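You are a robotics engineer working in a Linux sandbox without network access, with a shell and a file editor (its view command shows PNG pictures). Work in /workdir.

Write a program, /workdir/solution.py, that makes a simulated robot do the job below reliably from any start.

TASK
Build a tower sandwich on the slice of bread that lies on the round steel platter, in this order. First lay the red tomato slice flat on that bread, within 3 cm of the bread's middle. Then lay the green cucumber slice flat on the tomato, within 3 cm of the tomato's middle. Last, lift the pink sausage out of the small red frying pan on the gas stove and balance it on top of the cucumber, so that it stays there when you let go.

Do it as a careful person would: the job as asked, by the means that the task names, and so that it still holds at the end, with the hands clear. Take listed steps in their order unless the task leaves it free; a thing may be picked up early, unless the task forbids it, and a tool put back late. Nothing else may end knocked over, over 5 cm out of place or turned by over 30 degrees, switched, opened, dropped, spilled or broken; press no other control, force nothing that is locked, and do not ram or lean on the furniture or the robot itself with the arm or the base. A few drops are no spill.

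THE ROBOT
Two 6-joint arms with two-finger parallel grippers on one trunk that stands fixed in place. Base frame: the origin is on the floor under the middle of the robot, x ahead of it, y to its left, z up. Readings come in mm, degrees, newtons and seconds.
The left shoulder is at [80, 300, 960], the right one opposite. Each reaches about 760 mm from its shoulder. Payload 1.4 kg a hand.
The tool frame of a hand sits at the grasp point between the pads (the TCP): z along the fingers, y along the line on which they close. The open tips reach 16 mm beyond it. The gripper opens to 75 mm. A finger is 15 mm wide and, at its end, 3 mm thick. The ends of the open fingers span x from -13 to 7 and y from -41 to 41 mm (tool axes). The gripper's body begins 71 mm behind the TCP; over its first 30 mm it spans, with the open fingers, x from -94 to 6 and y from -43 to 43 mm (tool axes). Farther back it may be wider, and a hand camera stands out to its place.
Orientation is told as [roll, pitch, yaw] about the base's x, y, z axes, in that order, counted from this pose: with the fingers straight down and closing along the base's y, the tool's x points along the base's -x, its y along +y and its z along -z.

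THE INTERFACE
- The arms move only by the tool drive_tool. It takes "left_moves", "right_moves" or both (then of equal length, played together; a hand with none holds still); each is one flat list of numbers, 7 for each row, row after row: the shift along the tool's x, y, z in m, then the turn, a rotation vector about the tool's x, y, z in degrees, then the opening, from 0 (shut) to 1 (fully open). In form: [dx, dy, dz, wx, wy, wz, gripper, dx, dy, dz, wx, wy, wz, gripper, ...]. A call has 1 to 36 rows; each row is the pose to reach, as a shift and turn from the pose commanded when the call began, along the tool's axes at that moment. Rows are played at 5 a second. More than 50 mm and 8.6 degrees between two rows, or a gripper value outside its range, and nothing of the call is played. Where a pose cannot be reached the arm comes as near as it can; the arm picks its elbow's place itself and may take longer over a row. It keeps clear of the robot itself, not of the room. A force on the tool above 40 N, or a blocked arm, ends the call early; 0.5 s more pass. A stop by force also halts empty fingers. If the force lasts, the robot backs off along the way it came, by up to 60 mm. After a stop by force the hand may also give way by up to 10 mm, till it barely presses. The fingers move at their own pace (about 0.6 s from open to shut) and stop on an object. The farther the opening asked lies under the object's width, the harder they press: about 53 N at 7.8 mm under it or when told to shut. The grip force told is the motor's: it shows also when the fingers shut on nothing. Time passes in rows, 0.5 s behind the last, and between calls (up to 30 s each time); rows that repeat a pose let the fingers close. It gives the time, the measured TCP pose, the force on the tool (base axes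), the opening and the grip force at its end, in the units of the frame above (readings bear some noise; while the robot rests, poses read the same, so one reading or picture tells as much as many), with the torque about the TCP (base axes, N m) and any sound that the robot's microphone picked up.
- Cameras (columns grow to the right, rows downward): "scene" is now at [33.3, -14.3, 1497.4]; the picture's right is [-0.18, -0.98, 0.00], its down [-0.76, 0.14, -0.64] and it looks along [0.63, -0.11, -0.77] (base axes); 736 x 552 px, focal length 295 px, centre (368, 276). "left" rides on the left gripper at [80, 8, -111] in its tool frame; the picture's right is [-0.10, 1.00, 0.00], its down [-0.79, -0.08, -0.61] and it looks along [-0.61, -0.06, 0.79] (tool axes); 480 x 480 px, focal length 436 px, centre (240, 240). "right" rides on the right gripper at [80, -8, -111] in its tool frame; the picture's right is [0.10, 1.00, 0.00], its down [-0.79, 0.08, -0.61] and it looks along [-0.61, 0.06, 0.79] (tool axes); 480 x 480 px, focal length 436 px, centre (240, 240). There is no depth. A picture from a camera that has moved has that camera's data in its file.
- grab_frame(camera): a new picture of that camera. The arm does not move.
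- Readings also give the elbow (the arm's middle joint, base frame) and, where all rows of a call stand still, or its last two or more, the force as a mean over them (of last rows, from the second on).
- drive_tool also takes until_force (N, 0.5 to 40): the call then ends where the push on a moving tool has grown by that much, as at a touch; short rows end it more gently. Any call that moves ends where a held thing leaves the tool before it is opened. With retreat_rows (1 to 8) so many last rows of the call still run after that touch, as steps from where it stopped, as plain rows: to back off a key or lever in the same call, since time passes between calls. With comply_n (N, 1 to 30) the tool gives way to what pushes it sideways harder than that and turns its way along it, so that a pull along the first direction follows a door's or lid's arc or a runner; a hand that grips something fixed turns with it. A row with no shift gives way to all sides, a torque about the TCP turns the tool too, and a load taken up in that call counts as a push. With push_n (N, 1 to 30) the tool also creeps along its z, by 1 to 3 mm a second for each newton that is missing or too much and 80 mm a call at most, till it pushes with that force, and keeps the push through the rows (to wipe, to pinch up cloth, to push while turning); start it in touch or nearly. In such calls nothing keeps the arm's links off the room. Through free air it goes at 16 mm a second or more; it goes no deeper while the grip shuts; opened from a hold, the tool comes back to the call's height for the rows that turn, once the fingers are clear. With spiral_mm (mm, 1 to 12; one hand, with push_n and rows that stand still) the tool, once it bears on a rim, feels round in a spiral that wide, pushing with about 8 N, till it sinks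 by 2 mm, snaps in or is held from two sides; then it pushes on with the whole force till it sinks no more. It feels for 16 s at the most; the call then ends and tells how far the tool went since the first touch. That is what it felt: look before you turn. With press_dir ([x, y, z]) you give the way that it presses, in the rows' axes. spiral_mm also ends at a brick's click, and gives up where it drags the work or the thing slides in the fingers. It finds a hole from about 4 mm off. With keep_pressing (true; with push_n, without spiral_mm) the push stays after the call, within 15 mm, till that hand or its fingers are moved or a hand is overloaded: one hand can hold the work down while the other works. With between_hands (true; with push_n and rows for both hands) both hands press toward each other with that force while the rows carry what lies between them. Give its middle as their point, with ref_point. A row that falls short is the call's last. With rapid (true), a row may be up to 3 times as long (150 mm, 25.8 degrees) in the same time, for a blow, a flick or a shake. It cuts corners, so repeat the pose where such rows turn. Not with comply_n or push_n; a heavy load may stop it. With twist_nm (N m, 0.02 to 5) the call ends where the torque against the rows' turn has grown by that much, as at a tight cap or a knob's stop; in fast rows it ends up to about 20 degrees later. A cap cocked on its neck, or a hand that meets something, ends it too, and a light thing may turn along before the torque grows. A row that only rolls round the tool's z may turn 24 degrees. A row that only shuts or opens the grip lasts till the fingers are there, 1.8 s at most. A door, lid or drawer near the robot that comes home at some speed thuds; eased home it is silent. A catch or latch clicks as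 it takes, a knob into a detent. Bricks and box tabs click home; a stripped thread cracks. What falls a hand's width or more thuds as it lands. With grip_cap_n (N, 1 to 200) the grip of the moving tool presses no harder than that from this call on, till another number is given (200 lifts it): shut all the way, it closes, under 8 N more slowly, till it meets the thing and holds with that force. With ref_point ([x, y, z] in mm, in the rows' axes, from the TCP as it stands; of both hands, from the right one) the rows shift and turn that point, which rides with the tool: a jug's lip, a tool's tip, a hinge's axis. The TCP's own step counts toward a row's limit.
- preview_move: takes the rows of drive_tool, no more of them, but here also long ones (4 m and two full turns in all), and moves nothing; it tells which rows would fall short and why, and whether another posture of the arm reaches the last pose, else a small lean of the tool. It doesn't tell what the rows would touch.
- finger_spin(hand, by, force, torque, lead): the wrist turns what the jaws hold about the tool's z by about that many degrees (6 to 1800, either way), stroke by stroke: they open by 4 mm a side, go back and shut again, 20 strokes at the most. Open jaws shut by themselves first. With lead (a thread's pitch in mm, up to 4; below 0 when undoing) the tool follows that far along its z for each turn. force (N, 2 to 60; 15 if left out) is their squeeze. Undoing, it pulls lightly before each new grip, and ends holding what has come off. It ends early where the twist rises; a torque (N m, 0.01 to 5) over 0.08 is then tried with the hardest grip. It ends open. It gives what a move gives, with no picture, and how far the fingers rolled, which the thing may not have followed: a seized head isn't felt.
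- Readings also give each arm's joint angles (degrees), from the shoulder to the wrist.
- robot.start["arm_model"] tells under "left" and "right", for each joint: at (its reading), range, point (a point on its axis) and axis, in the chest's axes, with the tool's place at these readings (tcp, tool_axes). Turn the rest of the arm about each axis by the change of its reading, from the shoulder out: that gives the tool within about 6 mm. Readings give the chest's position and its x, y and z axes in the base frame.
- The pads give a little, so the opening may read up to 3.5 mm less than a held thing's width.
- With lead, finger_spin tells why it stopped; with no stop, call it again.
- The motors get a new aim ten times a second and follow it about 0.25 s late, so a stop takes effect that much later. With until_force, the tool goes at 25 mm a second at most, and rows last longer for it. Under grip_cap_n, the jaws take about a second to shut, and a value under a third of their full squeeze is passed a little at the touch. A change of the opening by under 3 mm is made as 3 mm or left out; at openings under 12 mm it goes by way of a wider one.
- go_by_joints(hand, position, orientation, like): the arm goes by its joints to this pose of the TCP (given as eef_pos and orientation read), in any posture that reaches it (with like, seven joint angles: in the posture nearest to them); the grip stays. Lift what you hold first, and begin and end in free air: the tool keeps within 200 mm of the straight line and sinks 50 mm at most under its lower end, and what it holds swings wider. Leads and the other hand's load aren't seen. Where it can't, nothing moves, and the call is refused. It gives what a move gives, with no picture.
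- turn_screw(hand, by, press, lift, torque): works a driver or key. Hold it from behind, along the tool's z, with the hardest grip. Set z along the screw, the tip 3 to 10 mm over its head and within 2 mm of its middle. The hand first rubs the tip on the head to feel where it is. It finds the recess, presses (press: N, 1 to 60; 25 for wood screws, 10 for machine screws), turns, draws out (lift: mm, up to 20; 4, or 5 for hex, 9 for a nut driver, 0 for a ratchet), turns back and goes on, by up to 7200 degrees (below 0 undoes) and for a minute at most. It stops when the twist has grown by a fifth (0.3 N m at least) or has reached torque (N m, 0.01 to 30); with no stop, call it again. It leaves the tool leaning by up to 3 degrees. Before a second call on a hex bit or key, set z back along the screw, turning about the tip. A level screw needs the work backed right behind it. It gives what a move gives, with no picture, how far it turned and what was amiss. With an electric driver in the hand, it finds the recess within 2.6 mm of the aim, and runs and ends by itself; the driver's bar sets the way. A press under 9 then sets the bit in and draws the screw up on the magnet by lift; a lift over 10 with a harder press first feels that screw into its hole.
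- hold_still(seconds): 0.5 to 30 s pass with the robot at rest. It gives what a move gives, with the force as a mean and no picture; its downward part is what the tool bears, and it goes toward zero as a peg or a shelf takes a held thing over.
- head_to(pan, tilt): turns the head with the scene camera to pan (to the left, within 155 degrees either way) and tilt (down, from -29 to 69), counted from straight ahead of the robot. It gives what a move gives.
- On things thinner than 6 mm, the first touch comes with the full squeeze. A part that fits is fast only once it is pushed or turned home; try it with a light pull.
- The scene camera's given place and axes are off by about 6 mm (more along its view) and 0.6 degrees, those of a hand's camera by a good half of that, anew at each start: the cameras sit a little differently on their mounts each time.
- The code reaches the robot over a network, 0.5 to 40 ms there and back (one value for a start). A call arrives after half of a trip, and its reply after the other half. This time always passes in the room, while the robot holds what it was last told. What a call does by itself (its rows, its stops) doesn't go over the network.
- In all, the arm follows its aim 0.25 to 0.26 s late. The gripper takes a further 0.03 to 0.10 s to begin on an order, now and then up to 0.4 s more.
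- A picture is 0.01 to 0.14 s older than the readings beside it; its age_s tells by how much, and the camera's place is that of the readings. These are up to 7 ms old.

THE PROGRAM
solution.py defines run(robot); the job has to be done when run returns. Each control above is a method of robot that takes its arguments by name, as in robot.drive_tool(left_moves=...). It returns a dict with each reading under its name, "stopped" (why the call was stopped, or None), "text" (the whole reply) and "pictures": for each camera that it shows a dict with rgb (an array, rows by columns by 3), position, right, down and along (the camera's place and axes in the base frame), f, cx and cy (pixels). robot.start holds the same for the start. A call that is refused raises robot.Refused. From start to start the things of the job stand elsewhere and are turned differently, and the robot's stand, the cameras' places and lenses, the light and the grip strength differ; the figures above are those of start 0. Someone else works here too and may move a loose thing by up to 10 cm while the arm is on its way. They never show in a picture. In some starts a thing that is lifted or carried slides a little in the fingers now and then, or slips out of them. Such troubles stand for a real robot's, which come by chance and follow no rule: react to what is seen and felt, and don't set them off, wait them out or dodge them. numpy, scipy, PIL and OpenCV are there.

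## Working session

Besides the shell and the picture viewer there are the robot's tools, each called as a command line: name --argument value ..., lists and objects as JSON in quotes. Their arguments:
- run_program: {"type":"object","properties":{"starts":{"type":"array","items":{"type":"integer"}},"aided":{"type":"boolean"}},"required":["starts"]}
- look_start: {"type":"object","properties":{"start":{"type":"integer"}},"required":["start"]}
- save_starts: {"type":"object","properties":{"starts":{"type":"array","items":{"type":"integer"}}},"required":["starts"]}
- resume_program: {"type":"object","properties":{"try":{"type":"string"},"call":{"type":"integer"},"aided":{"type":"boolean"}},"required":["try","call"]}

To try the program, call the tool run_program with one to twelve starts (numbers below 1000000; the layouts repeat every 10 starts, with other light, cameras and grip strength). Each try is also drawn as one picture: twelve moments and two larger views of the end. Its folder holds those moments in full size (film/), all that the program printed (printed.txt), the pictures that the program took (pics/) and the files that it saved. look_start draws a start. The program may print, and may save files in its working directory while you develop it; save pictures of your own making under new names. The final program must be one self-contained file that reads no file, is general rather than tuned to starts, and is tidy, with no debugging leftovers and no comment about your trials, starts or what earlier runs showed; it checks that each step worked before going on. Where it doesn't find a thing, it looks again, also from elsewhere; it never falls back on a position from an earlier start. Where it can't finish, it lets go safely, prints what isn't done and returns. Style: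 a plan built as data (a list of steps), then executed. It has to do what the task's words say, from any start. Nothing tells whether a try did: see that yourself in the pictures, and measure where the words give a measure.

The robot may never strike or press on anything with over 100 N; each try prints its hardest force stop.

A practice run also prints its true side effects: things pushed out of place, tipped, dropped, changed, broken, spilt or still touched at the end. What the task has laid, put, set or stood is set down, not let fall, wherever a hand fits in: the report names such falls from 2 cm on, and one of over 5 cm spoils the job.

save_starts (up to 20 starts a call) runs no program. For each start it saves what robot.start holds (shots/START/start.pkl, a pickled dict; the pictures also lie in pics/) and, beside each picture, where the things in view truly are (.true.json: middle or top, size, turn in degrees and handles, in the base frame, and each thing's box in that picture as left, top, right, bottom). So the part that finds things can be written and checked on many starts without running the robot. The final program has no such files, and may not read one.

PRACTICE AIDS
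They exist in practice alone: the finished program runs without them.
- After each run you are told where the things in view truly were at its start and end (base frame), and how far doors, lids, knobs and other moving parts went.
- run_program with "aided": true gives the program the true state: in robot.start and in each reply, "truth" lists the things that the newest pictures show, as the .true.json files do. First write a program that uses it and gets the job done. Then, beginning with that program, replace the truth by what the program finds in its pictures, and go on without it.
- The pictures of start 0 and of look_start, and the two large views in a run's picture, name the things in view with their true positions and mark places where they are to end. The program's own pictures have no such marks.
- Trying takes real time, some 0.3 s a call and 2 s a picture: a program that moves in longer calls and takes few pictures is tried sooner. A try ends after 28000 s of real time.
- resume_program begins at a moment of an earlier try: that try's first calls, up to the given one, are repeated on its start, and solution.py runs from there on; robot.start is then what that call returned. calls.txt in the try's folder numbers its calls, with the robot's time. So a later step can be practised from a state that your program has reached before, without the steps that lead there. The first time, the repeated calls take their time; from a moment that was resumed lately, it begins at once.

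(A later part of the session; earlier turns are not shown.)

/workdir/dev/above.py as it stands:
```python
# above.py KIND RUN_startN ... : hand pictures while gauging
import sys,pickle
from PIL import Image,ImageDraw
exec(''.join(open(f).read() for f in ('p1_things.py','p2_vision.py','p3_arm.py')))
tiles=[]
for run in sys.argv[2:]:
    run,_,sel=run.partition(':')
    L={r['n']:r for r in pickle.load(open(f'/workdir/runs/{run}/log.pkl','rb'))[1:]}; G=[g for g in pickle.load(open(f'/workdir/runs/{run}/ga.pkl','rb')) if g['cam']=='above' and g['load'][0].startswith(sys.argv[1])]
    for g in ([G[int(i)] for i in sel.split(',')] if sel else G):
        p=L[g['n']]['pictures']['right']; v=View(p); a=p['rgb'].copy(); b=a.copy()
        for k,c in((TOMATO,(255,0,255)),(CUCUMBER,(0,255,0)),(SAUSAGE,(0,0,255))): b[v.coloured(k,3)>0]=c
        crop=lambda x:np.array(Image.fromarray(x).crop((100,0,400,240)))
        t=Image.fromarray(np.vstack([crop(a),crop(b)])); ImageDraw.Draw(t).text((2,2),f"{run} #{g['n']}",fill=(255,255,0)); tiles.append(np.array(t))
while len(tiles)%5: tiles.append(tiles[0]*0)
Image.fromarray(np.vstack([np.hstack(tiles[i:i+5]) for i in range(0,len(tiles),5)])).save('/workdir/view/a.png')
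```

run_program --starts '[1010,1011,1012,1013,1014,1015,1016,1017,1018,1019]'

```text
start 1010: the program ran to its end; ended at 216 s after 157 calls; force stops 0; side effects: none; picture: runs/062_start1010/film.png
truly, at the start (base frame, mm): slice of tomato middle [410.0, -439.0, 804.0], turned 165.0 degrees; slice of bread middle [468.0, -27.0, 824.0]; slice of cucumber middle [420.0, -220.0, 817.0], turned 180.0 degrees; sausage middle [738.0, -348.0, 903.0]; jug lid middle [452.0, -680.0, 980.0], turned 180.0 degrees; steel platter middle [468.0, -25.0, 825.0], turned 180.0 degrees; drink jug middle [452.0, -680.0, 883.0], turned 180.0 degrees; chopping board middle [463.0, -88.0, 807.0], turned 180.0 degrees; drip tray middle [629.0, 46.0, 915.0], turned 180.0 degrees; left press dial middle [611.0, 150.0, 864.0], turned to 0.0 degrees (shut 0.0, open 240.0); right press dial middle [611.0, -115.0, 864.0], turned to 0.0 degrees (shut 0.0, open 240.0); stove knob middle [604.0, -575.0, 846.0], turned to 0.0 degrees (shut 0.0, open 150.0); cartridge lever middle [605.0, -507.0, 828.0], slid to 30.0 (shut 0.0, open 30.0); griddle dial middle [553.0, -795.0, 925.0], turned to 0.0 degrees (shut 0.0, open 240.0)
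truly, at the end (base frame, mm): slice of tomato middle [467.0, -26.0, 834.0], turned -141.0 degrees; slice of bread middle [468.0, -27.0, 824.0]; slice of cucumber middle [463.0, -25.0, 841.0], turned 173.0 degrees; sausage middle [462.0, -20.0, 855.0]; jug lid middle [452.0, -680.0, 980.0], turned 180.0 degrees; drink jug middle [452.0, -680.0, 883.0], turned 180.0 degrees
truly, parts that move: left press dial turns from 0 (shut) to 240 (open) degrees: 0 at the start, 0 to 0 on the way, 0 at the end; right press dial turns from 0 (shut) to 240 (open) degrees: 0 at the start, 0 to 0 on the way, 0 at the end; stove knob turns from 0 (shut) to 150 (open) degrees: 0 at the start, 0 to 0 on the way, 0 at the end; cartridge lever slides from 0 (shut) to 30 (open) mm: 30 at the start, 30 to 30 on the way, 30 at the end; griddle dial turns from 0 (shut) to 240 (open) degrees: 0 at the start, 0 to 0 on the way, 0 at the end; left press lid turns from 0 (shut) to 42 (open) degrees: 17.5 at the start, 17.5 to 17.5 on the way, 17.5 at the end; right press lid turns from 0 (shut) to 42 (open) degrees: 20.5 at the start, 20.5 to 20.5 on the way, 20.5 at the end; cartridge cover turns from 0 (shut) to 92 (open) degrees: -0 at the start, -0 to -0 on the way, -0 at the end
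The tomato slice lies on the bread.
The cucumber slice lies on the tomato slice.
The sausage lies on the cucumber slice.

start 1011: the program ran to its end; ended at 226 s after 169 calls; force stops 0; side effects: none; picture: runs/062_start1011/film.png
truly, at the start (base frame, mm): slice of tomato middle [452.0, -552.0, 804.0], turned 112.0 degrees; slice of bread middle [468.0, -26.0, 824.0]; slice of cucumber middle [420.0, -220.0, 817.0], turned -180.0 degrees; sausage middle [738.0, -348.0, 903.0]; steel platter middle [468.0, -25.0, 825.0], turned -180.0 degrees; jug lid middle [452.0, -680.0, 980.0], turned -180.0 degrees; chopping board middle [463.0, -88.0, 807.0], turned -180.0 degrees; drink jug middle [452.0, -680.0, 883.0], turned -180.0 degrees; drip tray middle [628.0, 46.0, 915.0], turned -180.0 degrees; left press dial middle [611.0, 150.0, 864.0], turned to 0.0 degrees (shut 0.0, open 240.0); right press dial middle [611.0, -115.0, 864.0], turned to 0.0 degrees (shut 0.0, open 240.0); stove knob middle [604.0, -575.0, 846.0], turned to 0.0 degrees (shut 0.0, open 150.0); cartridge lever middle [605.0, -506.0, 828.0], slid to 30.0 (shut 0.0, open 30.0)
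truly, at the end (base frame, mm): slice of tomato middle [470.0, -23.0, 834.0], turned -131.0 degrees; slice of bread middle [469.0, -26.0, 824.0]; slice of cucumber middle [471.0, -23.0, 841.0], turned 171.0 degrees; sausage middle [469.0, -19.0, 855.0]; jug lid middle [452.0, -680.0, 980.0], turned -180.0 degrees; drink jug middle [452.0, -680.0, 883.0], turned -180.0 degrees
truly, parts that move: left press dial turns from 0 (shut) to 240 (open) degrees: 0 at the start, 0 to 0 on the way, 0 at the end; right press dial turns from 0 (shut) to 240 (open) degrees: 0 at the start, 0 to 0 on the way, 0 at the end; stove knob turns from 0 (shut) to 150 (open) degrees: 0 at the start, 0 to 0 on the way, 0 at the end; cartridge lever slides from 0 (shut) to 30 (open) mm: 30 at the start, 30 to 30 on the way, 30 at the end; left press lid turns from 0 (shut) to 42 (open) degrees: 17.5 at the start, 17.5 to 17.5 on the way, 17.5 at the end; griddle dial turns from 0 (shut) to 240 (open) degrees: 0 at the start, 0 to 0 on the way, 0 at the end; cartridge cover turns from 0 (shut) to 92 (open) degrees: -0 at the start, -0 to -0 on the way, -0 at the end; right press lid turns from 0 (shut) to 42 (open) degrees: 20.5 at the start, 20.5 to 20.5 on the way, 20.5 at the end
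The tomato slice lies on the bread.
The cucumber slice lies on the tomato slice.
The sausage lies on the cucumber slice.

start 1012: the program ran to its end; ended at 227 s after 171 calls; force stops 0; side effects: none; picture: runs/062_start1012/film.png
truly, at the start (base frame, mm): slice of tomato middle [363.0, -488.0, 804.0], turned 42.0 degrees; slice of bread middle [368.0, -27.0, 824.0]; slice of cucumber middle [320.0, -220.0, 817.0], turned 180.0 degrees; sausage middle [638.0, -348.0, 903.0]; left press dial middle [511.0, 150.0, 864.0], turned to 0.0 degrees (shut 0.0, open 240.0); chopping board middle [363.0, -88.0, 807.0], turned 180.0 degrees; right press dial middle [511.0, -115.0, 864.0], turned to 0.0 degrees (shut 0.0, open 240.0); red frying pan middle [551.0, -320.0, 920.0], turned 174.0 degrees; steel platter middle [368.0, -25.0, 825.0], turned 180.0 degrees; drip tray middle [529.0, 46.0, 915.0], turned 180.0 degrees; cartridge lever middle [505.0, -507.0, 828.0], slid to 30.0 (shut 0.0, open 30.0); slice of bread middle [618.0, 113.0, 1004.0]; slice of bread middle [619.0, 114.0, 991.0]; slice of bread middle [619.0, 113.0, 979.0]; slice of bread middle [619.0, 113.0, 966.0]; jug lid middle [352.0, -680.0, 980.0], turned 180.0 degrees
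truly, at the end (base frame, mm): slice of tomato middle [369.0, -24.0, 834.0], turned 115.0 degrees; slice of bread middle [368.0, -27.0, 824.0]; slice of cucumber middle [367.0, -28.0, 841.0], turned 157.0 degrees; sausage middle [367.0, -23.0, 855.0]; jug lid middle [352.0, -680.0, 980.0], turned 180.0 degrees; drink jug middle [352.0, -680.0, 883.0], turned 180.0 degrees; right counter drawer middle [404.0, 647.0, 676.0], slid to 0.0 (shut 0.0, open 380.0)
truly, parts that move: left press dial turns from 0 (shut) to 240 (open) degrees: 0 at the start, 0 to 0 on the way, 0 at the end; right press dial turns from 0 (shut) to 240 (open) degrees: 0 at the start, 0 to 0 on the way, 0 at the end; cartridge lever slides from 0 (shut) to 30 (open) mm: 30 at the start, 30 to 30 on the way, 30 at the end; right counter drawer slides from 0 (shut) to 380 (open) mm: 0 at the start, 0 to 0 on the way, 0 at the end; left press lid turns from 0 (shut) to 42 (open) degrees: 17.5 at the start, 17.5 to 17.5 on the way, 17.5 at the end; stove knob turns from 0 (shut) to 150 (open) degrees: 0 at the start, 0 to 0 on the way, 0 at the end; cartridge cover turns from 0 (shut) to 92 (open) degrees: -0 at the start, -0 to -0 on the way, -0 at the end; right press lid turns from 0 (shut) to 42 (open) degrees: 20.5 at the start, 20.5 to 20.5 on the way, 20.5 at the end
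The tomato slice lies on the bread.
The cucumber slice lies on the tomato slice.
The sausage lies on the cucumber slice.

start 1013: the program ran to its end; ended at 220 s after 165 calls; force stops 0; side effects: cucumber broken; picture: runs/062_start1013/film.png
truly, at the start (base frame, mm): slice of tomato middle [360.0, -377.0, 804.0], turned 162.0 degrees; slice of bread middle [368.0, -27.0, 824.0]; slice of cucumber middle [320.0, -220.0, 817.0], turned 180.0 degrees; chopping board middle [363.0, -88.0, 807.0], turned 180.0 degrees; right press dial middle [511.0, -115.0, 864.0], turned to 0.0 degrees (shut 0.0, open 240.0); steel platter middle [368.0, -25.0, 825.0], turned 180.0 degrees; left press dial middle [511.0, 150.0, 864.0], turned to 0.0 degrees (shut 0.0, open 240.0); red frying pan middle [551.0, -320.0, 920.0], turned 174.0 degrees; drip tray middle [529.0, 46.0, 915.0], turned 180.0 degrees; slice of bread middle [618.0, 113.0, 1004.0]; slice of bread middle [619.0, 114.0, 991.0]; slice of bread middle [619.0, 113.0, 979.0]; slice of bread middle [619.0, 113.0, 966.0]; cartridge lever middle [505.0, -507.0, 828.0], slid to 30.0 (shut 0.0, open 30.0); gas stove middle [651.0, -429.0, 844.0], turned 180.0 degrees; slice of bread middle [562.0, 537.0, 810.0]
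truly, at the end (base frame, mm): slice of tomato middle [368.0, -24.0, 834.0], turned -92.0 degrees; slice of bread middle [368.0, -27.0, 824.0]; slice of cucumber middle [370.0, -21.0, 841.0], turned 145.0 degrees; sausage middle [367.0, -17.0, 855.0]; jug lid middle [352.0, -680.0, 980.0], turned 180.0 degrees; drink jug middle [352.0, -680.0, 883.0], turned 180.0 degrees; right counter drawer middle [404.0, 647.0, 676.0], slid to 0.0 (shut 0.0, open 380.0)
truly, parts that move: right press dial turns from 0 (shut) to 240 (open) degrees: 0 at the start, 0 to 0 on the way, 0 at the end; left press dial turns from 0 (shut) to 240 (open) degrees: 0 at the start, 0 to 0 on the way, 0 at the end; cartridge lever slides from 0 (shut) to 30 (open) mm: 30 at the start, 30 to 30 on the way, 30 at the end; right press lid turns from 0 (shut) to 42 (open) degrees: 20.5 at the start, 20.5 to 20.5 on the way, 20.5 at the end; stove knob turns from 0 (shut) to 150 (open) degrees: 0 at the start, 0 to 0 on the way, 0 at the end; right counter drawer slides from 0 (shut) to 380 (open) mm: 0 at the start, 0 to 0 on the way, 0 at the end; left press lid turns from 0 (shut) to 42 (open) degrees: 17.5 at the start, 17.5 to 17.5 on the way, 17.5 at the end; cartridge cover turns from 0 (shut) to 92 (open) degrees: -0 at the start, -0 to -0 on the way, -0 at the end
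The tomato slice lies on the bread.
The cucumber slice lies on the tomato slice.
The sausage lies on the cucumber slice.

start 1014: the program ran to its end; ended at 230 s after 169 calls; force stops 0; side effects: none; picture: runs/062_start1014/film.png
truly, at the start (base frame, mm): slice of tomato middle [491.0, -456.0, 804.0], turned -46.0 degrees; slice of bread middle [468.0, 23.0, 824.0]; slice of cucumber middle [420.0, -170.0, 817.0], turned 180.0 degrees; sausage middle [738.0, -298.0, 903.0]; jug lid middle [452.0, -630.0, 980.0], turned 180.0 degrees; steel platter middle [468.0, 25.0, 825.0], turned 180.0 degrees; drink jug middle [452.0, -630.0, 883.0], turned 180.0 degrees; chopping board middle [463.0, -38.0, 807.0], turned 180.0 degrees; drip tray middle [629.0, 96.0, 915.0], turned 180.0 degrees; right press dial middle [611.0, -65.0, 864.0], turned to 0.0 degrees (shut 0.0, open 240.0); stove knob middle [604.0, -525.0, 846.0], turned to 0.0 degrees (shut 0.0, open 150.0); griddle dial middle [553.0, -745.0, 925.0], turned to 0.0 degrees (shut 0.0, open 240.0); cartridge lever middle [605.0, -457.0, 828.0], slid to 30.0 (shut 0.0, open 30.0); steel dish middle [457.0, -805.0, 825.0], turned -160.0 degrees; steel dish middle [458.0, -805.0, 816.0], turned 180.0 degrees; milk pan middle [585.0, -710.0, 1077.0], turned -176.0 degrees
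truly, at the end (base frame, mm): slice of tomato middle [466.0, 24.0, 834.0], turned 3.0 degrees; slice of bread middle [469.0, 23.0, 824.0]; slice of cucumber middle [465.0, 25.0, 841.0], turned 178.0 degrees; sausage middle [462.0, 26.0, 855.0]; jug lid middle [452.0, -630.0, 980.0], turned 180.0 degrees; drink jug middle [452.0, -630.0, 883.0], turned 180.0 degrees
truly, parts that move: right press dial turns from 0 (shut) to 240 (open) degrees: 0 at the start, 0 to 0 on the way, 0 at the end; stove knob turns from 0 (shut) to 150 (open) degrees: 0 at the start, 0 to 0 on the way, 0 at the end; griddle dial turns from 0 (shut) to 240 (open) degrees: 0 at the start, 0 to 0 on the way, 0 at the end; cartridge lever slides from 0 (shut) to 30 (open) mm: 30 at the start, 30 to 30 on the way, 30 at the end; left press dial turns from 0 (shut) to 240 (open) degrees: 0 at the start, 0 to 0 on the way, 0 at the end; left press lid turns from 0 (shut) to 42 (open) degrees: 17.5 at the start, 17.5 to 17.5 on the way, 17.5 at the end; cartridge cover turns from 0 (shut) to 92 (open) degrees: -0 at the start, -0 to -0 on the way, -0 at the end; right press lid turns from 0 (shut) to 42 (open) degrees: 20.5 at the start, 20.5 to 20.5 on the way, 20.5 at the end
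The tomato slice lies on the bread.
The cucumber slice lies on the tomato slice.
The sausage lies on the cucumber slice.

start 1015: the program ran to its end; ended at 223 s after 160 calls; force stops 0; side effects: none; picture: runs/062_start1015/film.png
truly, at the start (base frame, mm): slice of tomato middle [412.0, -505.0, 804.0], turned -79.0 degrees; slice of bread middle [468.0, -27.0, 824.0]; slice of cucumber middle [420.0, -220.0, 817.0], turned 180.0 degrees; sausage middle [738.0, -348.0, 903.0]; steel platter middle [468.0, -25.0, 825.0], turned 180.0 degrees; jug lid middle [452.0, -680.0, 980.0], turned 180.0 degrees; chopping board middle [463.0, -88.0, 807.0], turned 180.0 degrees; drink jug middle [452.0, -680.0, 883.0], turned 180.0 degrees; drip tray middle [629.0, 46.0, 915.0], turned 180.0 degrees; left press dial middle [611.0, 150.0, 864.0], turned to 0.0 degrees (shut 0.0, open 240.0); right press dial middle [611.0, -115.0, 864.0], turned to 0.0 degrees (shut 0.0, open 240.0); stove knob middle [604.0, -575.0, 846.0], turned to 0.0 degrees (shut 0.0, open 150.0); cartridge lever middle [605.0, -507.0, 828.0], slid to 30.0 (shut 0.0, open 30.0)
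truly, at the end (base frame, mm): slice of tomato middle [470.0, -26.0, 834.0], turned -23.0 degrees; slice of bread middle [468.0, -27.0, 824.0]; slice of cucumber middle [469.0, -27.0, 841.0], turned -179.0 degrees; sausage middle [468.0, -31.0, 854.0]; jug lid middle [452.0, -680.0, 980.0], turned 180.0 degrees; drink jug middle [452.0, -680.0, 883.0], turned 180.0 degrees
truly, parts that move: left press dial turns from 0 (shut) to 240 (open) degrees: 0 at the start, 0 to 0 on the way, 0 at the end; right press dial turns from 0 (shut) to 240 (open) degrees: 0 at the start, 0 to 0 on the way, 0 at the end; stove knob turns from 0 (shut) to 150 (open) degrees: 0 at the start, 0 to 0 on the way, 0 at the end; cartridge lever slides from 0 (shut) to 30 (open) mm: 30 at the start, 30 to 30 on the way, 30 at the end; left press lid turns from 0 (shut) to 42 (open) degrees: 17.5 at the start, 17.5 to 17.5 on the way, 17.5 at the end; griddle dial turns from 0 (shut) to 240 (open) degrees: 0 at the start, 0 to 0 on the way, 0 at the end; right press lid turns from 0 (shut) to 42 (open) degrees: 20.5 at the start, 20.5 to 20.5 on the way, 20.5 at the end; cartridge cover turns from 0 (shut) to 92 (open) degrees: -0 at the start, -0 to -0 on the way, -0 at the end
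The tomato slice lies on the bread.
The cucumber slice lies on the tomato slice.
The sausage lies on the cucumber slice.

start 1016: the program ran to its end; ended at 222 s after 159 calls; force stops 0; side effects: none; picture: runs/062_start1016/film.png
truly, at the start (base frame, mm): slice of tomato middle [381.0, -441.0, 804.0], turned -97.0 degrees; slice of bread middle [418.0, 23.0, 824.0]; slice of cucumber middle [370.0, -170.0, 817.0], turned 180.0 degrees; sausage middle [688.0, -298.0, 903.0]; steel platter middle [418.0, 25.0, 825.0], turned 180.0 degrees; chopping board middle [413.0, -38.0, 807.0], turned 180.0 degrees; drip tray middle [579.0, 96.0, 915.0], turned 180.0 degrees; right press dial middle [561.0, -65.0, 864.0], turned to 0.0 degrees (shut 0.0, open 240.0); left press dial middle [561.0, 200.0, 864.0], turned to 0.0 degrees (shut 0.0, open 240.0); red frying pan middle [601.0, -270.0, 920.0], turned 174.0 degrees; stove knob middle [554.0, -525.0, 846.0], turned to 0.0 degrees (shut 0.0, open 150.0); drink jug middle [402.0, -630.0, 883.0], turned 180.0 degrees; slice of bread middle [668.0, 163.0, 1004.0]; gas stove middle [701.0, -379.0, 844.0], turned 180.0 degrees
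truly, at the end (base frame, mm): slice of tomato middle [418.0, 26.0, 834.0], turned -32.0 degrees; slice of bread middle [418.0, 23.0, 824.0]; slice of cucumber middle [417.0, 28.0, 841.0], turned 179.0 degrees; sausage middle [414.0, 34.0, 855.0]; jug lid middle [402.0, -630.0, 980.0], turned 180.0 degrees; drink jug middle [402.0, -630.0, 883.0], turned 180.0 degrees
truly, parts that move: right press dial turns from 0 (shut) to 240 (open) degrees: 0 at the start, 0 to 0 on the way, 0 at the end; left press dial turns from 0 (shut) to 240 (open) degrees: 0 at the start, 0 to 0 on the way, 0 at the end; stove knob turns from 0 (shut) to 150 (open) degrees: 0 at the start, 0 to 0 on the way, 0 at the end; left press lid turns from 0 (shut) to 42 (open) degrees: 17.5 at the start, 17.5 to 17.5 on the way, 17.5 at the end; cartridge lever slides from 0 (shut) to 30 (open) mm: 30 at the start, 30 to 30 on the way, 30 at the end; cartridge cover turns from 0 (shut) to 92 (open) degrees: -0 at the start, -0 to -0 on the way, -0 at the end; griddle dial turns from 0 (shut) to 240 (open) degrees: 0 at the start, 0 to 0 on the way, 0 at the end; right press lid turns from 0 (shut) to 42 (open) degrees: 20.5 at the start, 20.5 to 20.5 on the way, 20.5 at the end
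The tomato slice lies on the bread.
The cucumber slice lies on the tomato slice.
The sausage lies on the cucumber slice.

start 1017: the program ran to its end; ended at 219 s after 156 calls; force stops 0; side effects: none; picture: runs/062_start1017/film.png
truly, at the start (base frame, mm): slice of tomato middle [473.0, -439.0, 804.0], turned 19.0 degrees; slice of bread middle [418.0, 23.0, 824.0]; slice of cucumber middle [370.0, -170.0, 817.0], turned 180.0 degrees; sausage middle [688.0, -298.0, 903.0]; steel platter middle [418.0, 25.0, 825.0], turned 180.0 degrees; chopping board middle [413.0, -38.0, 807.0], turned 180.0 degrees; drip tray middle [579.0, 96.0, 915.0], turned 180.0 degrees; right press dial middle [561.0, -65.0, 864.0], turned to 0.0 degrees (shut 0.0, open 240.0); red frying pan middle [601.0, -270.0, 920.0], turned 174.0 degrees; slice of bread middle [668.0, 163.0, 1004.0]; cartridge lever middle [555.0, -457.0, 828.0], slid to 30.0 (shut 0.0, open 30.0)
truly, at the end (base frame, mm): slice of tomato middle [419.0, 22.0, 834.0], turned 60.0 degrees; slice of bread middle [418.0, 23.0, 824.0]; slice of cucumber middle [415.0, 18.0, 841.0], turned -169.0 degrees; sausage middle [416.0, 17.0, 855.0]; jug lid middle [402.0, -630.0, 980.0], turned 180.0 degrees; drink jug middle [402.0, -630.0, 883.0], turned 180.0 degrees
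truly, parts that move: right press dial turns from 0 (shut) to 240 (open) degrees: 0 at the start, 0 to 0 on the way, 0 at the end; cartridge lever slides from 0 (shut) to 30 (open) mm: 30 at the start, 30 to 30 on the way, 30 at the end; left press dial turns from 0 (shut) to 240 (open) degrees: 0 at the start, 0 to 0 on the way, 0 at the end; left press lid turns from 0 (shut) to 42 (open) degrees: 17.5 at the start, 17.5 to 17.5 on the way, 17.5 at the end; stove knob turns from 0 (shut) to 150 (open) degrees: 0 at the start, 0 to 0 on the way, 0 at the end; cartridge cover turns from 0 (shut) to 92 (open) degrees: -0 at the start, -0 to -0 on the way, -0 at the end; griddle dial turns from 0 (shut) to 240 (open) degrees: 0 at the start, 0 to 0 on the way, 0 at the end; right press lid turns from 0 (shut) to 42 (open) degrees: 20.5 at the start, 20.5 to 20.5 on the way, 20.5 at the end
The tomato slice lies on the bread.
The cucumber slice lies on the tomato slice.
The sausage lies on the cucumber slice.

start 1018: the program ran to its end; ended at 215 s after 154 calls; force stops 0; side effects: none; picture: runs/062_start1018/film.png
truly, at the start (base frame, mm): slice of tomato middle [224.0, -364.0, 804.0], turned 73.0 degrees; slice of bread middle [318.0, 23.0, 824.0]; slice of cucumber middle [270.0, -170.0, 817.0], turned 180.0 degrees; steel platter middle [318.0, 25.0, 825.0], turned 180.0 degrees; chopping board middle [313.0, -38.0, 807.0], turned 180.0 degrees; drip tray middle [479.0, 96.0, 915.0], turned 180.0 degrees; right press dial middle [461.0, -65.0, 864.0], turned to 0.0 degrees (shut 0.0, open 240.0); left press dial middle [461.0, 200.0, 864.0], turned to 0.0 degrees (shut 0.0, open 240.0); red frying pan middle [501.0, -270.0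, 920.0], turned 174.0 degrees; cartridge lever middle [455.0, -457.0, 828.0], slid to 30.0 (shut 0.0, open 30.0); gas stove middle [601.0, -379.0, 844.0], turned 180.0 degrees; right press lid middle [670.0, -28.0, 1058.0], turned to 20.5 degrees (shut 0.0, open 42.0); stove knob middle [454.0, -525.0, 846.0], turned to 0.0 degrees (shut 0.0, open 150.0); left press lid middle [667.0, 216.0, 1051.0], turned to 17.5 degrees (shut 0.0, open 42.0)
truly, at the end (base frame, mm): slice of tomato middle [317.0, 23.0, 834.0], turned 128.0 degrees; slice of bread middle [318.0, 24.0, 824.0]; slice of cucumber middle [317.0, 24.0, 841.0], turned 157.0 degrees; sausage middle [313.0, 25.0, 855.0]; jug lid middle [302.0, -630.0, 980.0], turned 180.0 degrees; drink jug middle [302.0, -630.0, 883.0], turned 180.0 degrees; griddle dial middle [403.0, -745.0, 925.0], turned to 0.0 degrees (shut 0.0, open 240.0); stove knob middle [454.0, -525.0, 846.0], turned to 0.0 degrees (shut 0.0, open 150.0); steel dish middle [307.0, -805.0, 825.0], turned -160.0 degrees; steel dish middle [308.0, -805.0, 816.0], turned 180.0 degrees; cartridge lever middle [455.0, -457.0, 828.0], slid to 30.0 (shut 0.0, open 30.0); slice of bread middle [512.0, 587.0, 810.0]; milk pan middle [435.0, -710.0, 1077.0], turned -176.0 degrees; right counter drawer middle [354.0, 697.0, 676.0], slid to 0.0 (shut 0.0, open 380.0)
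truly, parts that move: right press dial turns from 0 (shut) to 240 (open) degrees: 0 at the start, 0 to 0 on the way, 0 at the end; left press dial turns from 0 (shut) to 240 (open) degrees: 0 at the start, 0 to 0 on the way, 0 at the end; cartridge lever slides from 0 (shut) to 30 (open) mm: 30 at the start, 30 to 30 on the way, 30 at the end; right press lid turns from 0 (shut) to 42 (open) degrees: 20.5 at the start, 20.5 to 20.5 on the way, 20.5 at the end; stove knob turns from 0 (shut) to 150 (open) degrees: 0 at the start, 0 to 0 on the way, 0 at the end; left press lid turns from 0 (shut) to 42 (open) degrees: 17.5 at the start, 17.5 to 17.5 on the way, 17.5 at the end; right counter drawer slides from 0 (shut) to 380 (open) mm: 0 at the start, 0 to 0 on the way, 0 at the end; griddle dial turns from 0 (shut) to 240 (open) degrees: 0 at the start, 0 to 0 on the way, 0 at the end
The tomato slice lies on the bread.
The cucumber slice lies on the tomato slice.
The sausage lies on the cucumber slice.

start 1019: the program ran to its end; ended at 218 s after 159 calls; force stops 0; side effects: none; picture: runs/062_start1019/film.png
truly, at the start (base frame, mm): slice of tomato middle [343.0, -414.0, 804.0], turned 128.0 degrees; slice of bread middle [368.0, -27.0, 824.0]; slice of cucumber middle [320.0, -220.0, 817.0], turned 180.0 degrees; steel platter middle [368.0, -25.0, 825.0], turned 180.0 degrees; chopping board middle [363.0, -88.0, 807.0], turned 180.0 degrees; drip tray middle [529.0, 46.0, 915.0], turned 180.0 degrees; right press dial middle [511.0, -115.0, 864.0], turned to 0.0 degrees (shut 0.0, open 240.0); left press dial middle [511.0, 150.0, 864.0], turned to 0.0 degrees (shut 0.0, open 240.0); red frying pan middle [551.0, -320.0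, 920.0], turned 174.0 degrees; cartridge lever middle [505.0, -507.0, 828.0], slid to 30.0 (shut 0.0, open 30.0)
truly, at the end (base frame, mm): slice of tomato middle [366.0, -26.0, 834.0], turned -164.0 degrees; slice of bread middle [369.0, -27.0, 824.0]; slice of cucumber middle [365.0, -26.0, 841.0], turned 155.0 degrees; sausage middle [363.0, -24.0, 854.0]; jug lid middle [352.0, -680.0, 980.0], turned 180.0 degrees; drink jug middle [352.0, -680.0, 883.0], turned 180.0 degrees; right counter drawer middle [404.0, 647.0, 676.0], slid to 0.0 (shut 0.0, open 380.0)
truly, parts that move: right press dial turns from 0 (shut) to 240 (open) degrees: 0 at the start, 0 to 0 on the way, 0 at the end; left press dial turns from 0 (shut) to 240 (open) degrees: 0 at the start, 0 to 0 on the way, 0 at the end; cartridge lever slides from 0 (shut) to 30 (open) mm: 30 at the start, 30 to 30 on the way, 30 at the end; right counter drawer slides from 0 (shut) to 380 (open) mm: 0 at the start, 0 to 0 on the way, 0 at the end; left press lid turns from 0 (shut) to 42 (open) degrees: 17.5 at the start, 17.5 to 17.5 on the way, 17.5 at the end; stove knob turns from 0 (shut) to 150 (open) degrees: 0 at the start, 0 to 0 on the way, 0 at the end; right press lid turns from 0 (shut) to 42 (open) degrees: 20.5 at the start, 20.5 to 20.5 on the way, 20.5 at the end; cartridge cover turns from 0 (shut) to 92 (open) degrees: -0 at the start, -0 to -0 on the way, -0 at the end
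The tomato slice lies on the bread.
The cucumber slice lies on the tomato slice.
The sausage lies on the cucumber slice.
```

```bash
cd /workdir; cp solution.py dev/final_062.py; for p in 1 2 3 4 5; do cp dev/p${p}_*.py dev/p${p}_062.txt; done; ls runs/062_start1013 runs/062_start1013/pics; sed -n 50,110p runs/062_start1013/calls.txt | cut -c1-220; cat dev/dent.py
```

```text
runs/062_start1013:
calls.txt
film
film.png
pics
printed.txt
solution.py

runs/062_start1013/pics:
000_left.json
000_left.png
000_right.json
000_right.png
000_scene.json
000_scene.png
005_scene.json
005_scene.png
011_right.json
011_right.png
013_right.json
013_right.png
041_left.json
041_left.png
042_right.json
042_right.png
049_left.json
049_left.png
050_right.json
050_right.png
062_right.json
062_right.png
068_scene.json
068_scene.png
072_right.json
072_right.png
074_right.json
074_right.png
107_left.json
107_left.png
108_right.json
108_right.png
109_right.json
109_right.png
118_left.json
118_left.png
119_right.json
119_right.png
133_right.json
133_right.png
138_scene.json
138_scene.png
142_right.json
142_right.png
144_right.json
144_right.png
167_left.json
167_left.png
168_right.json
168_right.png
169_right.json
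169_right.png
177_left.json
177_left.png
178_right.json
178_right.png
190_right.json
190_right.png
50 66.9 s drive_tool
51 68.9 s drive_tool
52 68.9 s grab_frame
53 72.2 s drive_tool
54 76.5 s drive_tool
55 77.5 s head_to
56 77.5 s grab_frame
57 79.1 s drive_tool
58 84.6 s drive_tool
59 84.7 s grab_frame
60 89.3 s drive_tool
61 89.3 s grab_frame
62 90.3 s drive_tool
63 91.0 s drive_tool
64 91.7 s drive_tool
65 92.4 s drive_tool
66 93.1 s drive_tool
67 93.8 s drive_tool
68 94.5 s drive_tool
69 95.2 s drive_tool
70 95.9 s drive_tool
71 96.6 s drive_tool
72 97.3 s drive_tool
73 98.0 s drive_tool
74 98.7 s drive_tool
75 99.4 s drive_tool
76 100.7 s drive_tool
77 101.8 s drive_tool
78 102.9 s drive_tool
79 103.9 s drive_tool
80 105.0 s drive_tool
81 106.1 s drive_tool
82 107.2 s drive_tool
83 108.3 s drive_tool
84 109.4 s drive_tool
85 110.5 s drive_tool
86 112.2 s drive_tool
87 113.3 s drive_tool
88 116.7 s drive_tool
89 116.7 s grab_frame
90 116.8 s grab_frame
91 116.9 s grab_frame
92 117.7 s drive_tool
93 118.4 s drive_tool
94 119.1 s drive_tool
95 119.8 s drive_tool
96 120.5 s drive_tool
97 121.2 s drive_tool
98 121.9 s drive_tool
99 121.9 s grab_frame
100 121.9 s grab_frame
101 122.8 s drive_tool
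102 123.5 s drive_tool
103 124.2 s drive_tool
104 125.0 s drive_tool
105 125.7 s drive_tool
106 126.3 s drive_tool
107 128.3 s drive_tool
108 129.6 s drive_tool
109 131.3 s drive_tool
110 132.2 s drive_tool
# dent.py KIND RUN_startN... : the thing as seen at the first inspection after its release
import sys,pickle,re
from PIL import Image,ImageDraw
exec(''.join(open(f).read() for f in ('p1_things.py','p2_vision.py')))
T=[]
for run in sys.argv[2:]:
    L={r['n']:r for r in pickle.load(open(f'/workdir/runs/{run}/log.pkl','rb'))[1:]}; n=None
    for l in open(f'/workdir/runs/{run}/debug.txt'):
        m=re.match(r'#(\d+) pic right',l)
        if m: n=int(m[1])
        if l.startswith('INSPECT '+sys.argv[1]): break
    p=L[n]['pictures']['right']; t=[t for t in L[n]['truth'] if sys.argv[1] in t['name']][0]; b=t.get('box'); 
    u,v=View(p).project(np.array(t['centre'])); im=Image.fromarray(p['rgb']).crop((int(u)-90,int(v)-90,int(u)+90,int(v)+90)).resize((270,270),Image.LANCZOS); ImageDraw.Draw(im).text((2,2),run,fill=(0,0,255)); T.append(np.array(im)); print(run,t.get('size'))
Image.fromarray(np.hstack(T)).save('/workdir/view/a.png')
```

View /workdir/runs/062_start1013/film.png

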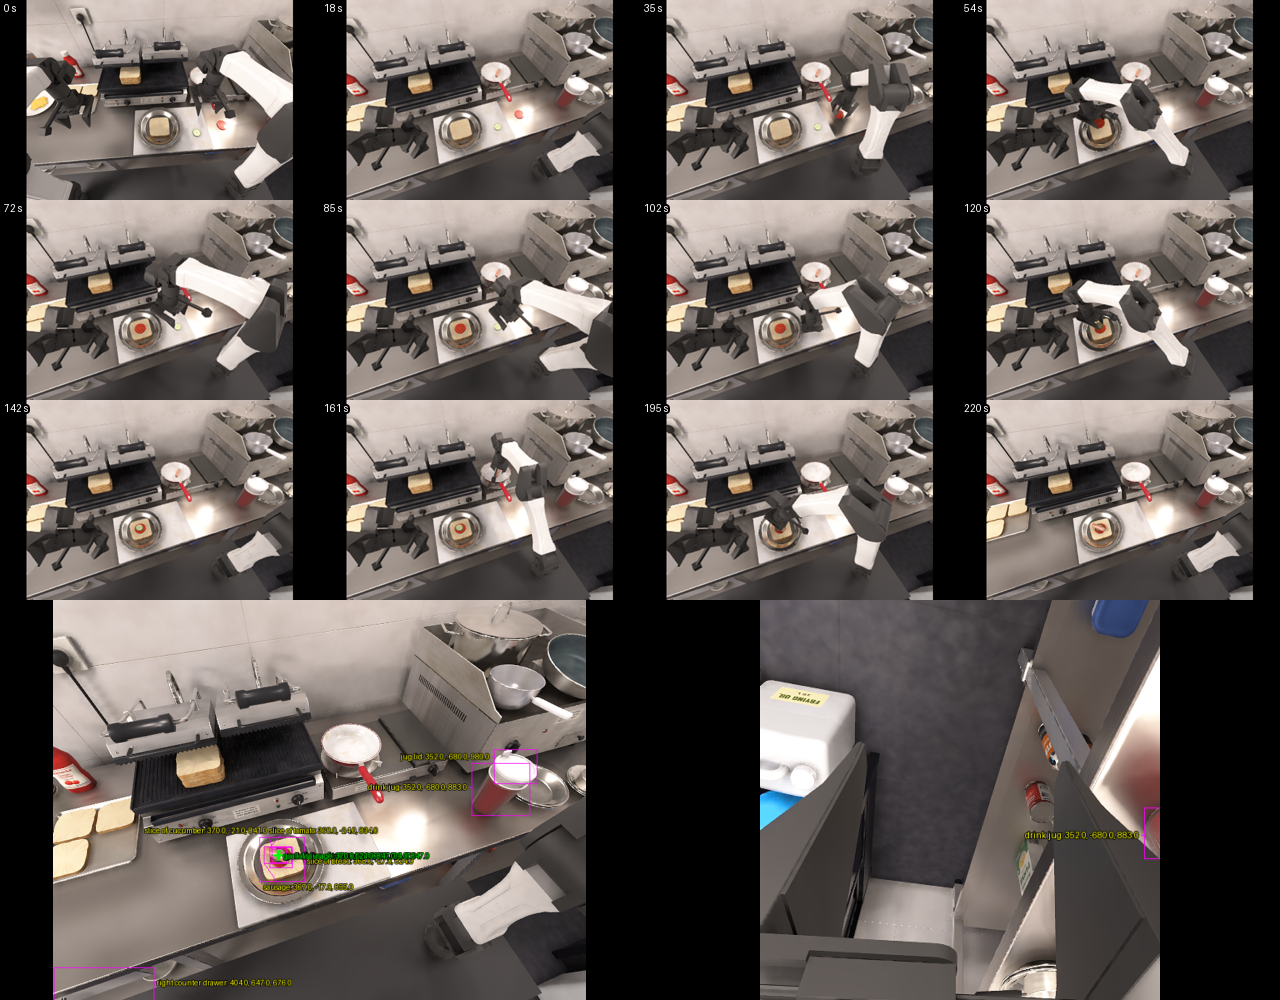

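```bash
cd /workdir; grep -l grip_cap dev/*.py dev/old*/* dev/*.txt runs/*/solution.py 2>/dev/null | sed 's/_start.*//' | uniq | tr '\n' ' '; echo; cat dev/exp_close2.py | head -60; cat dev/pin6.py; cat dev/harness.py
```

```text
dev/exp_close2.py dev/old1/p3_arm.py runs/006 runs/007 runs/008 runs/009 runs/010 runs/011 runs/012 runs/013 runs/014 runs/018 runs/019 runs/020 runs/021 runs/022 runs/023 runs/025 runs/051 runs/053 runs/055 

class Done(Exception): pass
def _pinch(arm, kind):
    def go(ws, dz=0, left=0, **k):
        t = LOG[-1]['t']
        if left: k['left_moves'] = [x for w in ws for x in [0, 0, left, 0, 0, 0, 1]]
        r = arm.robot.drive_tool(right_moves=[x for w in ws for x in [0, 0, dz, 0, 0, 0, w / 75]], **k)
        return r['right_width'], r['right_gripper_force'], '!' if r['stopped'] else '', r['t'] - t
    go([52] * 2); base = 39.9; R = collections.defaultdict(list); crushes = 0
    V = {'down': dict(dz=0.0015), 'rapid': dict(dz=0.0015, rapid=True), 'left': dict(left=0.004), 'cap20': dict(grip_cap_n=20), 'cap1': dict(grip_cap_n=1)}
    for n in range(14):
        for name, k in V.items():
            go([base + 6.4] * 2, grip_cap_n=200); go([base + 3.2] * 2); z = LOG[-1]['right_eef_pos'][2]
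            w, f, s, t = go([base], **k); w2, f2, s2, _ = arm.robot.hold_still(seconds=0.5)['right_width'], LOG[-1]['right_gripper_force'], 0, 0
            R[name].append(f'{w - base:.1f}/{f:.0f}{s}' + (f'({t:.1f})' if t > 0.85 else '') + (f'>{w2 - base:.1f}/{f2:.0f}' if abs(w2 - w) > 0.2 else ''))
            if 'dz' in k and not s: go([base + 6.4], dz=-k['dz'])
            if 'left' in k: go([base + 6.4], left=-k['left'])
            if max(f, f2) < 0.5:
                R[name][-1] += 'X'; base -= 2.5; crushes += 1
            if crushes > 3: break
        if crushes > 3: break
    for name, r in R.items(): dbg('EXP', name, ' '.join(r))
    go([60] * 2, grip_cap_n=200); arm.opening = 60
    raise Done
Arm.pinch = _pinch
def _run(robot):
    cook = Cook(robot); cook.left_arm.swing(cook.PARKED_LEFT)
    cook.survey(PLAN[0])
    try: cook.pick_up(CUCUMBER, cook.top_of(BREAD))
    except Done: cook.lift(CUCUMBER)
import re,sys,pickle,glob,collections,os
C=collections.Counter()
for d in sorted(glob.glob('/workdir/runs/0[234]*')):
    if d.split('/')[-1]<'026' or not os.path.exists(d+'/log.pkl'): continue
    src=open(d+'/solution.py').read(); m=re.search(r'CUCUMBER = Kind.*pinched=([\d.]+)',src)
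    L=open(d+'/debug.txt').read().split('\n'); R=None; k=0
    for i,l in enumerate(L):
        if l.startswith('PINCH cuc'):
            j=max(k for k in range(i) if L[k].startswith('DOWN'))
            ns=[int(m[1]) for x in L[j:i] for m in [re.match(r' *#(\d+) ',x)] if m]
            R=R or {r['n']:r for r in pickle.load(open(d+'/log.pkl','rb'))[1:]}
            ns=[n for n in ns if R[n]['right_width']<41.5][:1]
            if not ns: continue
            r=R[ns[0]]; k+=1
            key=(m and m[1],'first' if k==1 else 'later','!' if r['stopped'] else '-','held' if r['right_gripper_force']>0.8 else 'none')
            C[key]+=1
            if key[2:]==('!','none'): print(d[-12:],k,r['right_width'],r['right_gripper_force'],l)
for k in sorted(C,key=str): print(k,C[k])


# ======== development harness
import pickle, traceback
np.set_printoptions(suppress=True, precision=1, linewidth=200)
_run = run
import collections
LOG = []; TRUTH = collections.defaultdict(lambda: np.full(3, np.nan)); DBG = open('debug.txt', 'w')
def dbg(*a): print(*a, file=DBG, flush=True)
NAMES = {'slice of tomato': TOMATO, 'slice of cucumber': CUCUMBER, 'sausage': SAUSAGE, 'slice of bread': BREAD}
class Spy:
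    def __init__(s, r): s.r = r; s.start = r.start; s.Refused = r.Refused; s.n = 0
    def __getattr__(s, name):
        def call(**kw):
            out = getattr(s.r, name)(**kw); s.n += 1
            for t in out.get('truth') or []:
                if t['name'] in NAMES and not ('bread' in t['name'] and (t['centre'][2] > 900 or t['centre'][1] > 200)):
                    TRUTH[NAMES[t['name']]] = np.array(t['centre'])
            LOG.append(dict(out, call=name, n=s.n))
            if name == 'grab_frame': dbg(f'#{s.n} pic', kw['camera'])
            if name == 'drive_tool':
                s.last = out
                if out['stopped'] or 'reach' in out['text'] or 'short' in out['text'] or 'other arm' in out['text'] or 'sound' in out['text']: dbg(f'#{s.n} !!', out['stopped'], [l for l in out['text'].split('\n') if 'reach' in l or 'short' in l or 'other arm' in l or 'sound' in l])
            return out
        return call
def _wrap(cls, name, show):
    f = getattr(cls, name)
    def g(self, *a, **k):
        try: out = f(self, *a, **k)
        except Trouble as e: dbg(name, 'TROUBLE', e); raise
        show(self, out, *a, **k); return out
    setattr(cls, name, g)
def _seen(s): return None if s is None else f'{s.middle} y{s.yaw:.0f} m{s.match:.2f} err{s.middle - TRUTH[s.kind] if s.kind in TRUTH else ""}'
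_wrap(Arm, 'drive', lambda s, o, *a, **k: s.side == 'right' and dbg(f'  #{s.robot.n} t{s.robot.last["t"]:.0f} at', s.pose, 'lag', (s.pose - s.aim)[:3], 'w', s.width, 'F', s.robot.last['right_ft_force'], s.robot.last['right_gripper_force']))
_wrap(Kitchen, 'recognise', lambda s, o, v, kind, *a: dbg('recognise', kind.name, _seen(o)))
_wrap(Cook, 'sight', lambda s, o, v, kind, *a: dbg('sight', kind.name, _seen(o)))
_wrap(Planner, 'grip', lambda s, o, *a, **k: dbg('GRIP', o))
_wrap(Planner, 'viewpoint', lambda s, o, *a: dbg('VIEW', o))
_wrap(Planner, 'path', lambda s, o, *a: dbg('PATH', len(o), 'zmax', max(p[2] for p in o).round()))
def _gauge(s, o, cam, hand, held, base):
    B = np.array([heading(hand[3]), heading(hand[3] + 90), UP]); rest = {TOMATO: 10.5, CUCUMBER: 7, SAUSAGE: 13.5}[held.kind]
    true = hand[:3] + TRUTH[base.kind] + UP * rest - TRUTH[held.kind]
    dbg('GAUGE', held.kind.name[:3], cam, f'gap{hand[2] - true[2]:.0f} m{held.match:.1f}/{base.match:.1f}', 'this', B @ (s.readings[cam][0] - true), 'all', B @ (s.position() - true))
_wrap(Gauge, 'note', _gauge)
_wrap(Arm, 'pinch', lambda s, o, k: dbg('PINCH', k.name[:3], o, s.width, s.squeeze, 'moved', TRUTH[k] - LASTDOWN.get(k, 0)))
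LASTDOWN = {}; GA = []
def _ga(cam):
    def f(s, o, gauge, *a, **k):
        GA.append(dict(cam=cam, n=s.robot.n, load=(s.load.kind.name, s.load.grip, s.load.middle), pose=s.arm.pose, width=s.arm.width, left=s.left_arm.pose, things={k.name: v.middle.copy() for k, v in s.things.items()}, truth={k.name: v for k, v in TRUTH.items()}, gauge=id(gauge), guess=gauge.readings['guess'][0]))
        pickle.dump(GA, open('ga.pkl', 'wb'))
    return f
_wrap(Cook, 'gauge_from_side', _ga('side')); _wrap(Cook, 'gauge_from_above', _ga('above'))
_wrap(Kitchen, 'note', lambda s, o, v, seen: s.in_pan(seen.middle) and dbg('PAN', s.pan - seen.middle))
def _down(s, o, p, *a, **k):
    LASTDOWN.update(TRUTH)
    dbg('DOWN', s.pose, 'off', (s.pose - p)[:3], f'press {o*1:.1f} tip {lowest_tip(s.pose, s.width):.1f}', {k.name[:3]: v.tolist() for k, v in TRUTH.items() if apart(v, s.pose) < 70})
_wrap(Arm, 'descend', _down)
_wrap(Cook, 'inspect', lambda s, o, st, *a: dbg('INSPECT', st.thing.name, o, {k.name[:3]: v.tolist() for k, v in TRUTH.items() if apart(v, TRUTH.get(BREAD, v)) < 130}))
_offset = offset
def offset(view, upper, lower):
    o = _offset(view, upper, lower); dbg('OFFSET', upper.kind.name[:3], f'{np.hypot(*o[:2]):.0f} true {apart(TRUTH[upper.kind], TRUTH[lower.kind]):.0f} dz {TRUTH[upper.kind][2] - TRUTH[lower.kind][2]:.0f} m {upper.match:.1f} {lower.match:.1f}'); return o
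def run(robot):
    spy = Spy(robot)
    if robot.start['t'] > 1:
        init = Kitchen.__init__
        def seeded(s, base):
            init(s, base); s.pan = s.stove = np.array([728., -328, 930]); s.handle_yaw = 174.; s.vacated.append(np.array([420., -220, 814]))
        Kitchen.__init__ = seeded
    try: _run(spy)
    except Exception: traceback.print_exc(); dbg(traceback.format_exc())
    pickle.dump([robot.start] + LOG, open('log.pkl', 'wb'))
```

```bash
cd /workdir; ls runs | sed 's/_start.*//' | uniq -c | tr '\n' ';'; echo; cat runs/062_start1013/printed.txt; grep -l -i "broken" -r runs/*/*.txt | head -30; cat dev/res.py
```

```text
      1 002;      1 003;      6 004;      1 005;      1 006;      2 007;      3 008;      5 009;      1 010;      1 011;      1 012;      1 013;      5 014;      1 015;      1 016;      1 017;      1 018;      1 019;      8 020;      8 021;     10 022;      6 023;      2 024;      1 025;      6 026;     10 027;      1 032;      3 033;      8 034;      1 035;      1 036;      1 037;      1 038;     12 039;      1 040;      1 041;      1 042;     12 043;      6 044;      4 045;      6 046;      8 047;      6 048;      5 049;      3 050;      4 051;     10 052;      6 053;      6 054;      2 055;      1 056;      1 057;      1 058;      6 059;      4 060;      8 061;     10 062;
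The tomato slice lies on the bread.
The cucumber slice lies on the tomato slice.
The sausage lies on the cucumber slice.
# compact results of a run number, from the logs
import sys,glob,pickle,re,numpy as np
def show(d,verbose):
    L=pickle.load(open(d+'/log.pkl','rb')); T={}
    for r in L:
        for t in r.get('truth') or []:
            if 'bread' in t['name'] and (t['centre'][2]>900 or t['centre'][1]>200): continue
            T[t['name'].split()[-1]]=np.array(t['centre'])
    P=[l.strip() for l in open(d+'/printed.txt') if not l.startswith('The ')]
    try: e=' '.join(f"{a[:3]}{(T[a]-T[b]).astype(int).tolist()}" for a,b in(('tomato','bread'),('cucumber','tomato'),('sausage','cucumber')))
    except KeyError: e='?'
    print(d.split('/')[-1],f"t{max(r.get('t',0) for r in L):.0f}",e,*[p[:110] for p in P],sep=' | ')
    if verbose:
        for l in open(d+'/debug.txt'):
            if re.match(verbose,l): print('   ',re.sub(r'\s+',' ',l.strip()).replace('.0,',',').replace('.0]',']')[:190])
for d in sorted(glob.glob(f'/workdir/runs/{sys.argv[1]}*'),key=lambda d:int(d.split('start')[-1])): show(d,sys.argv[2] if len(sys.argv)>2 else None)
```

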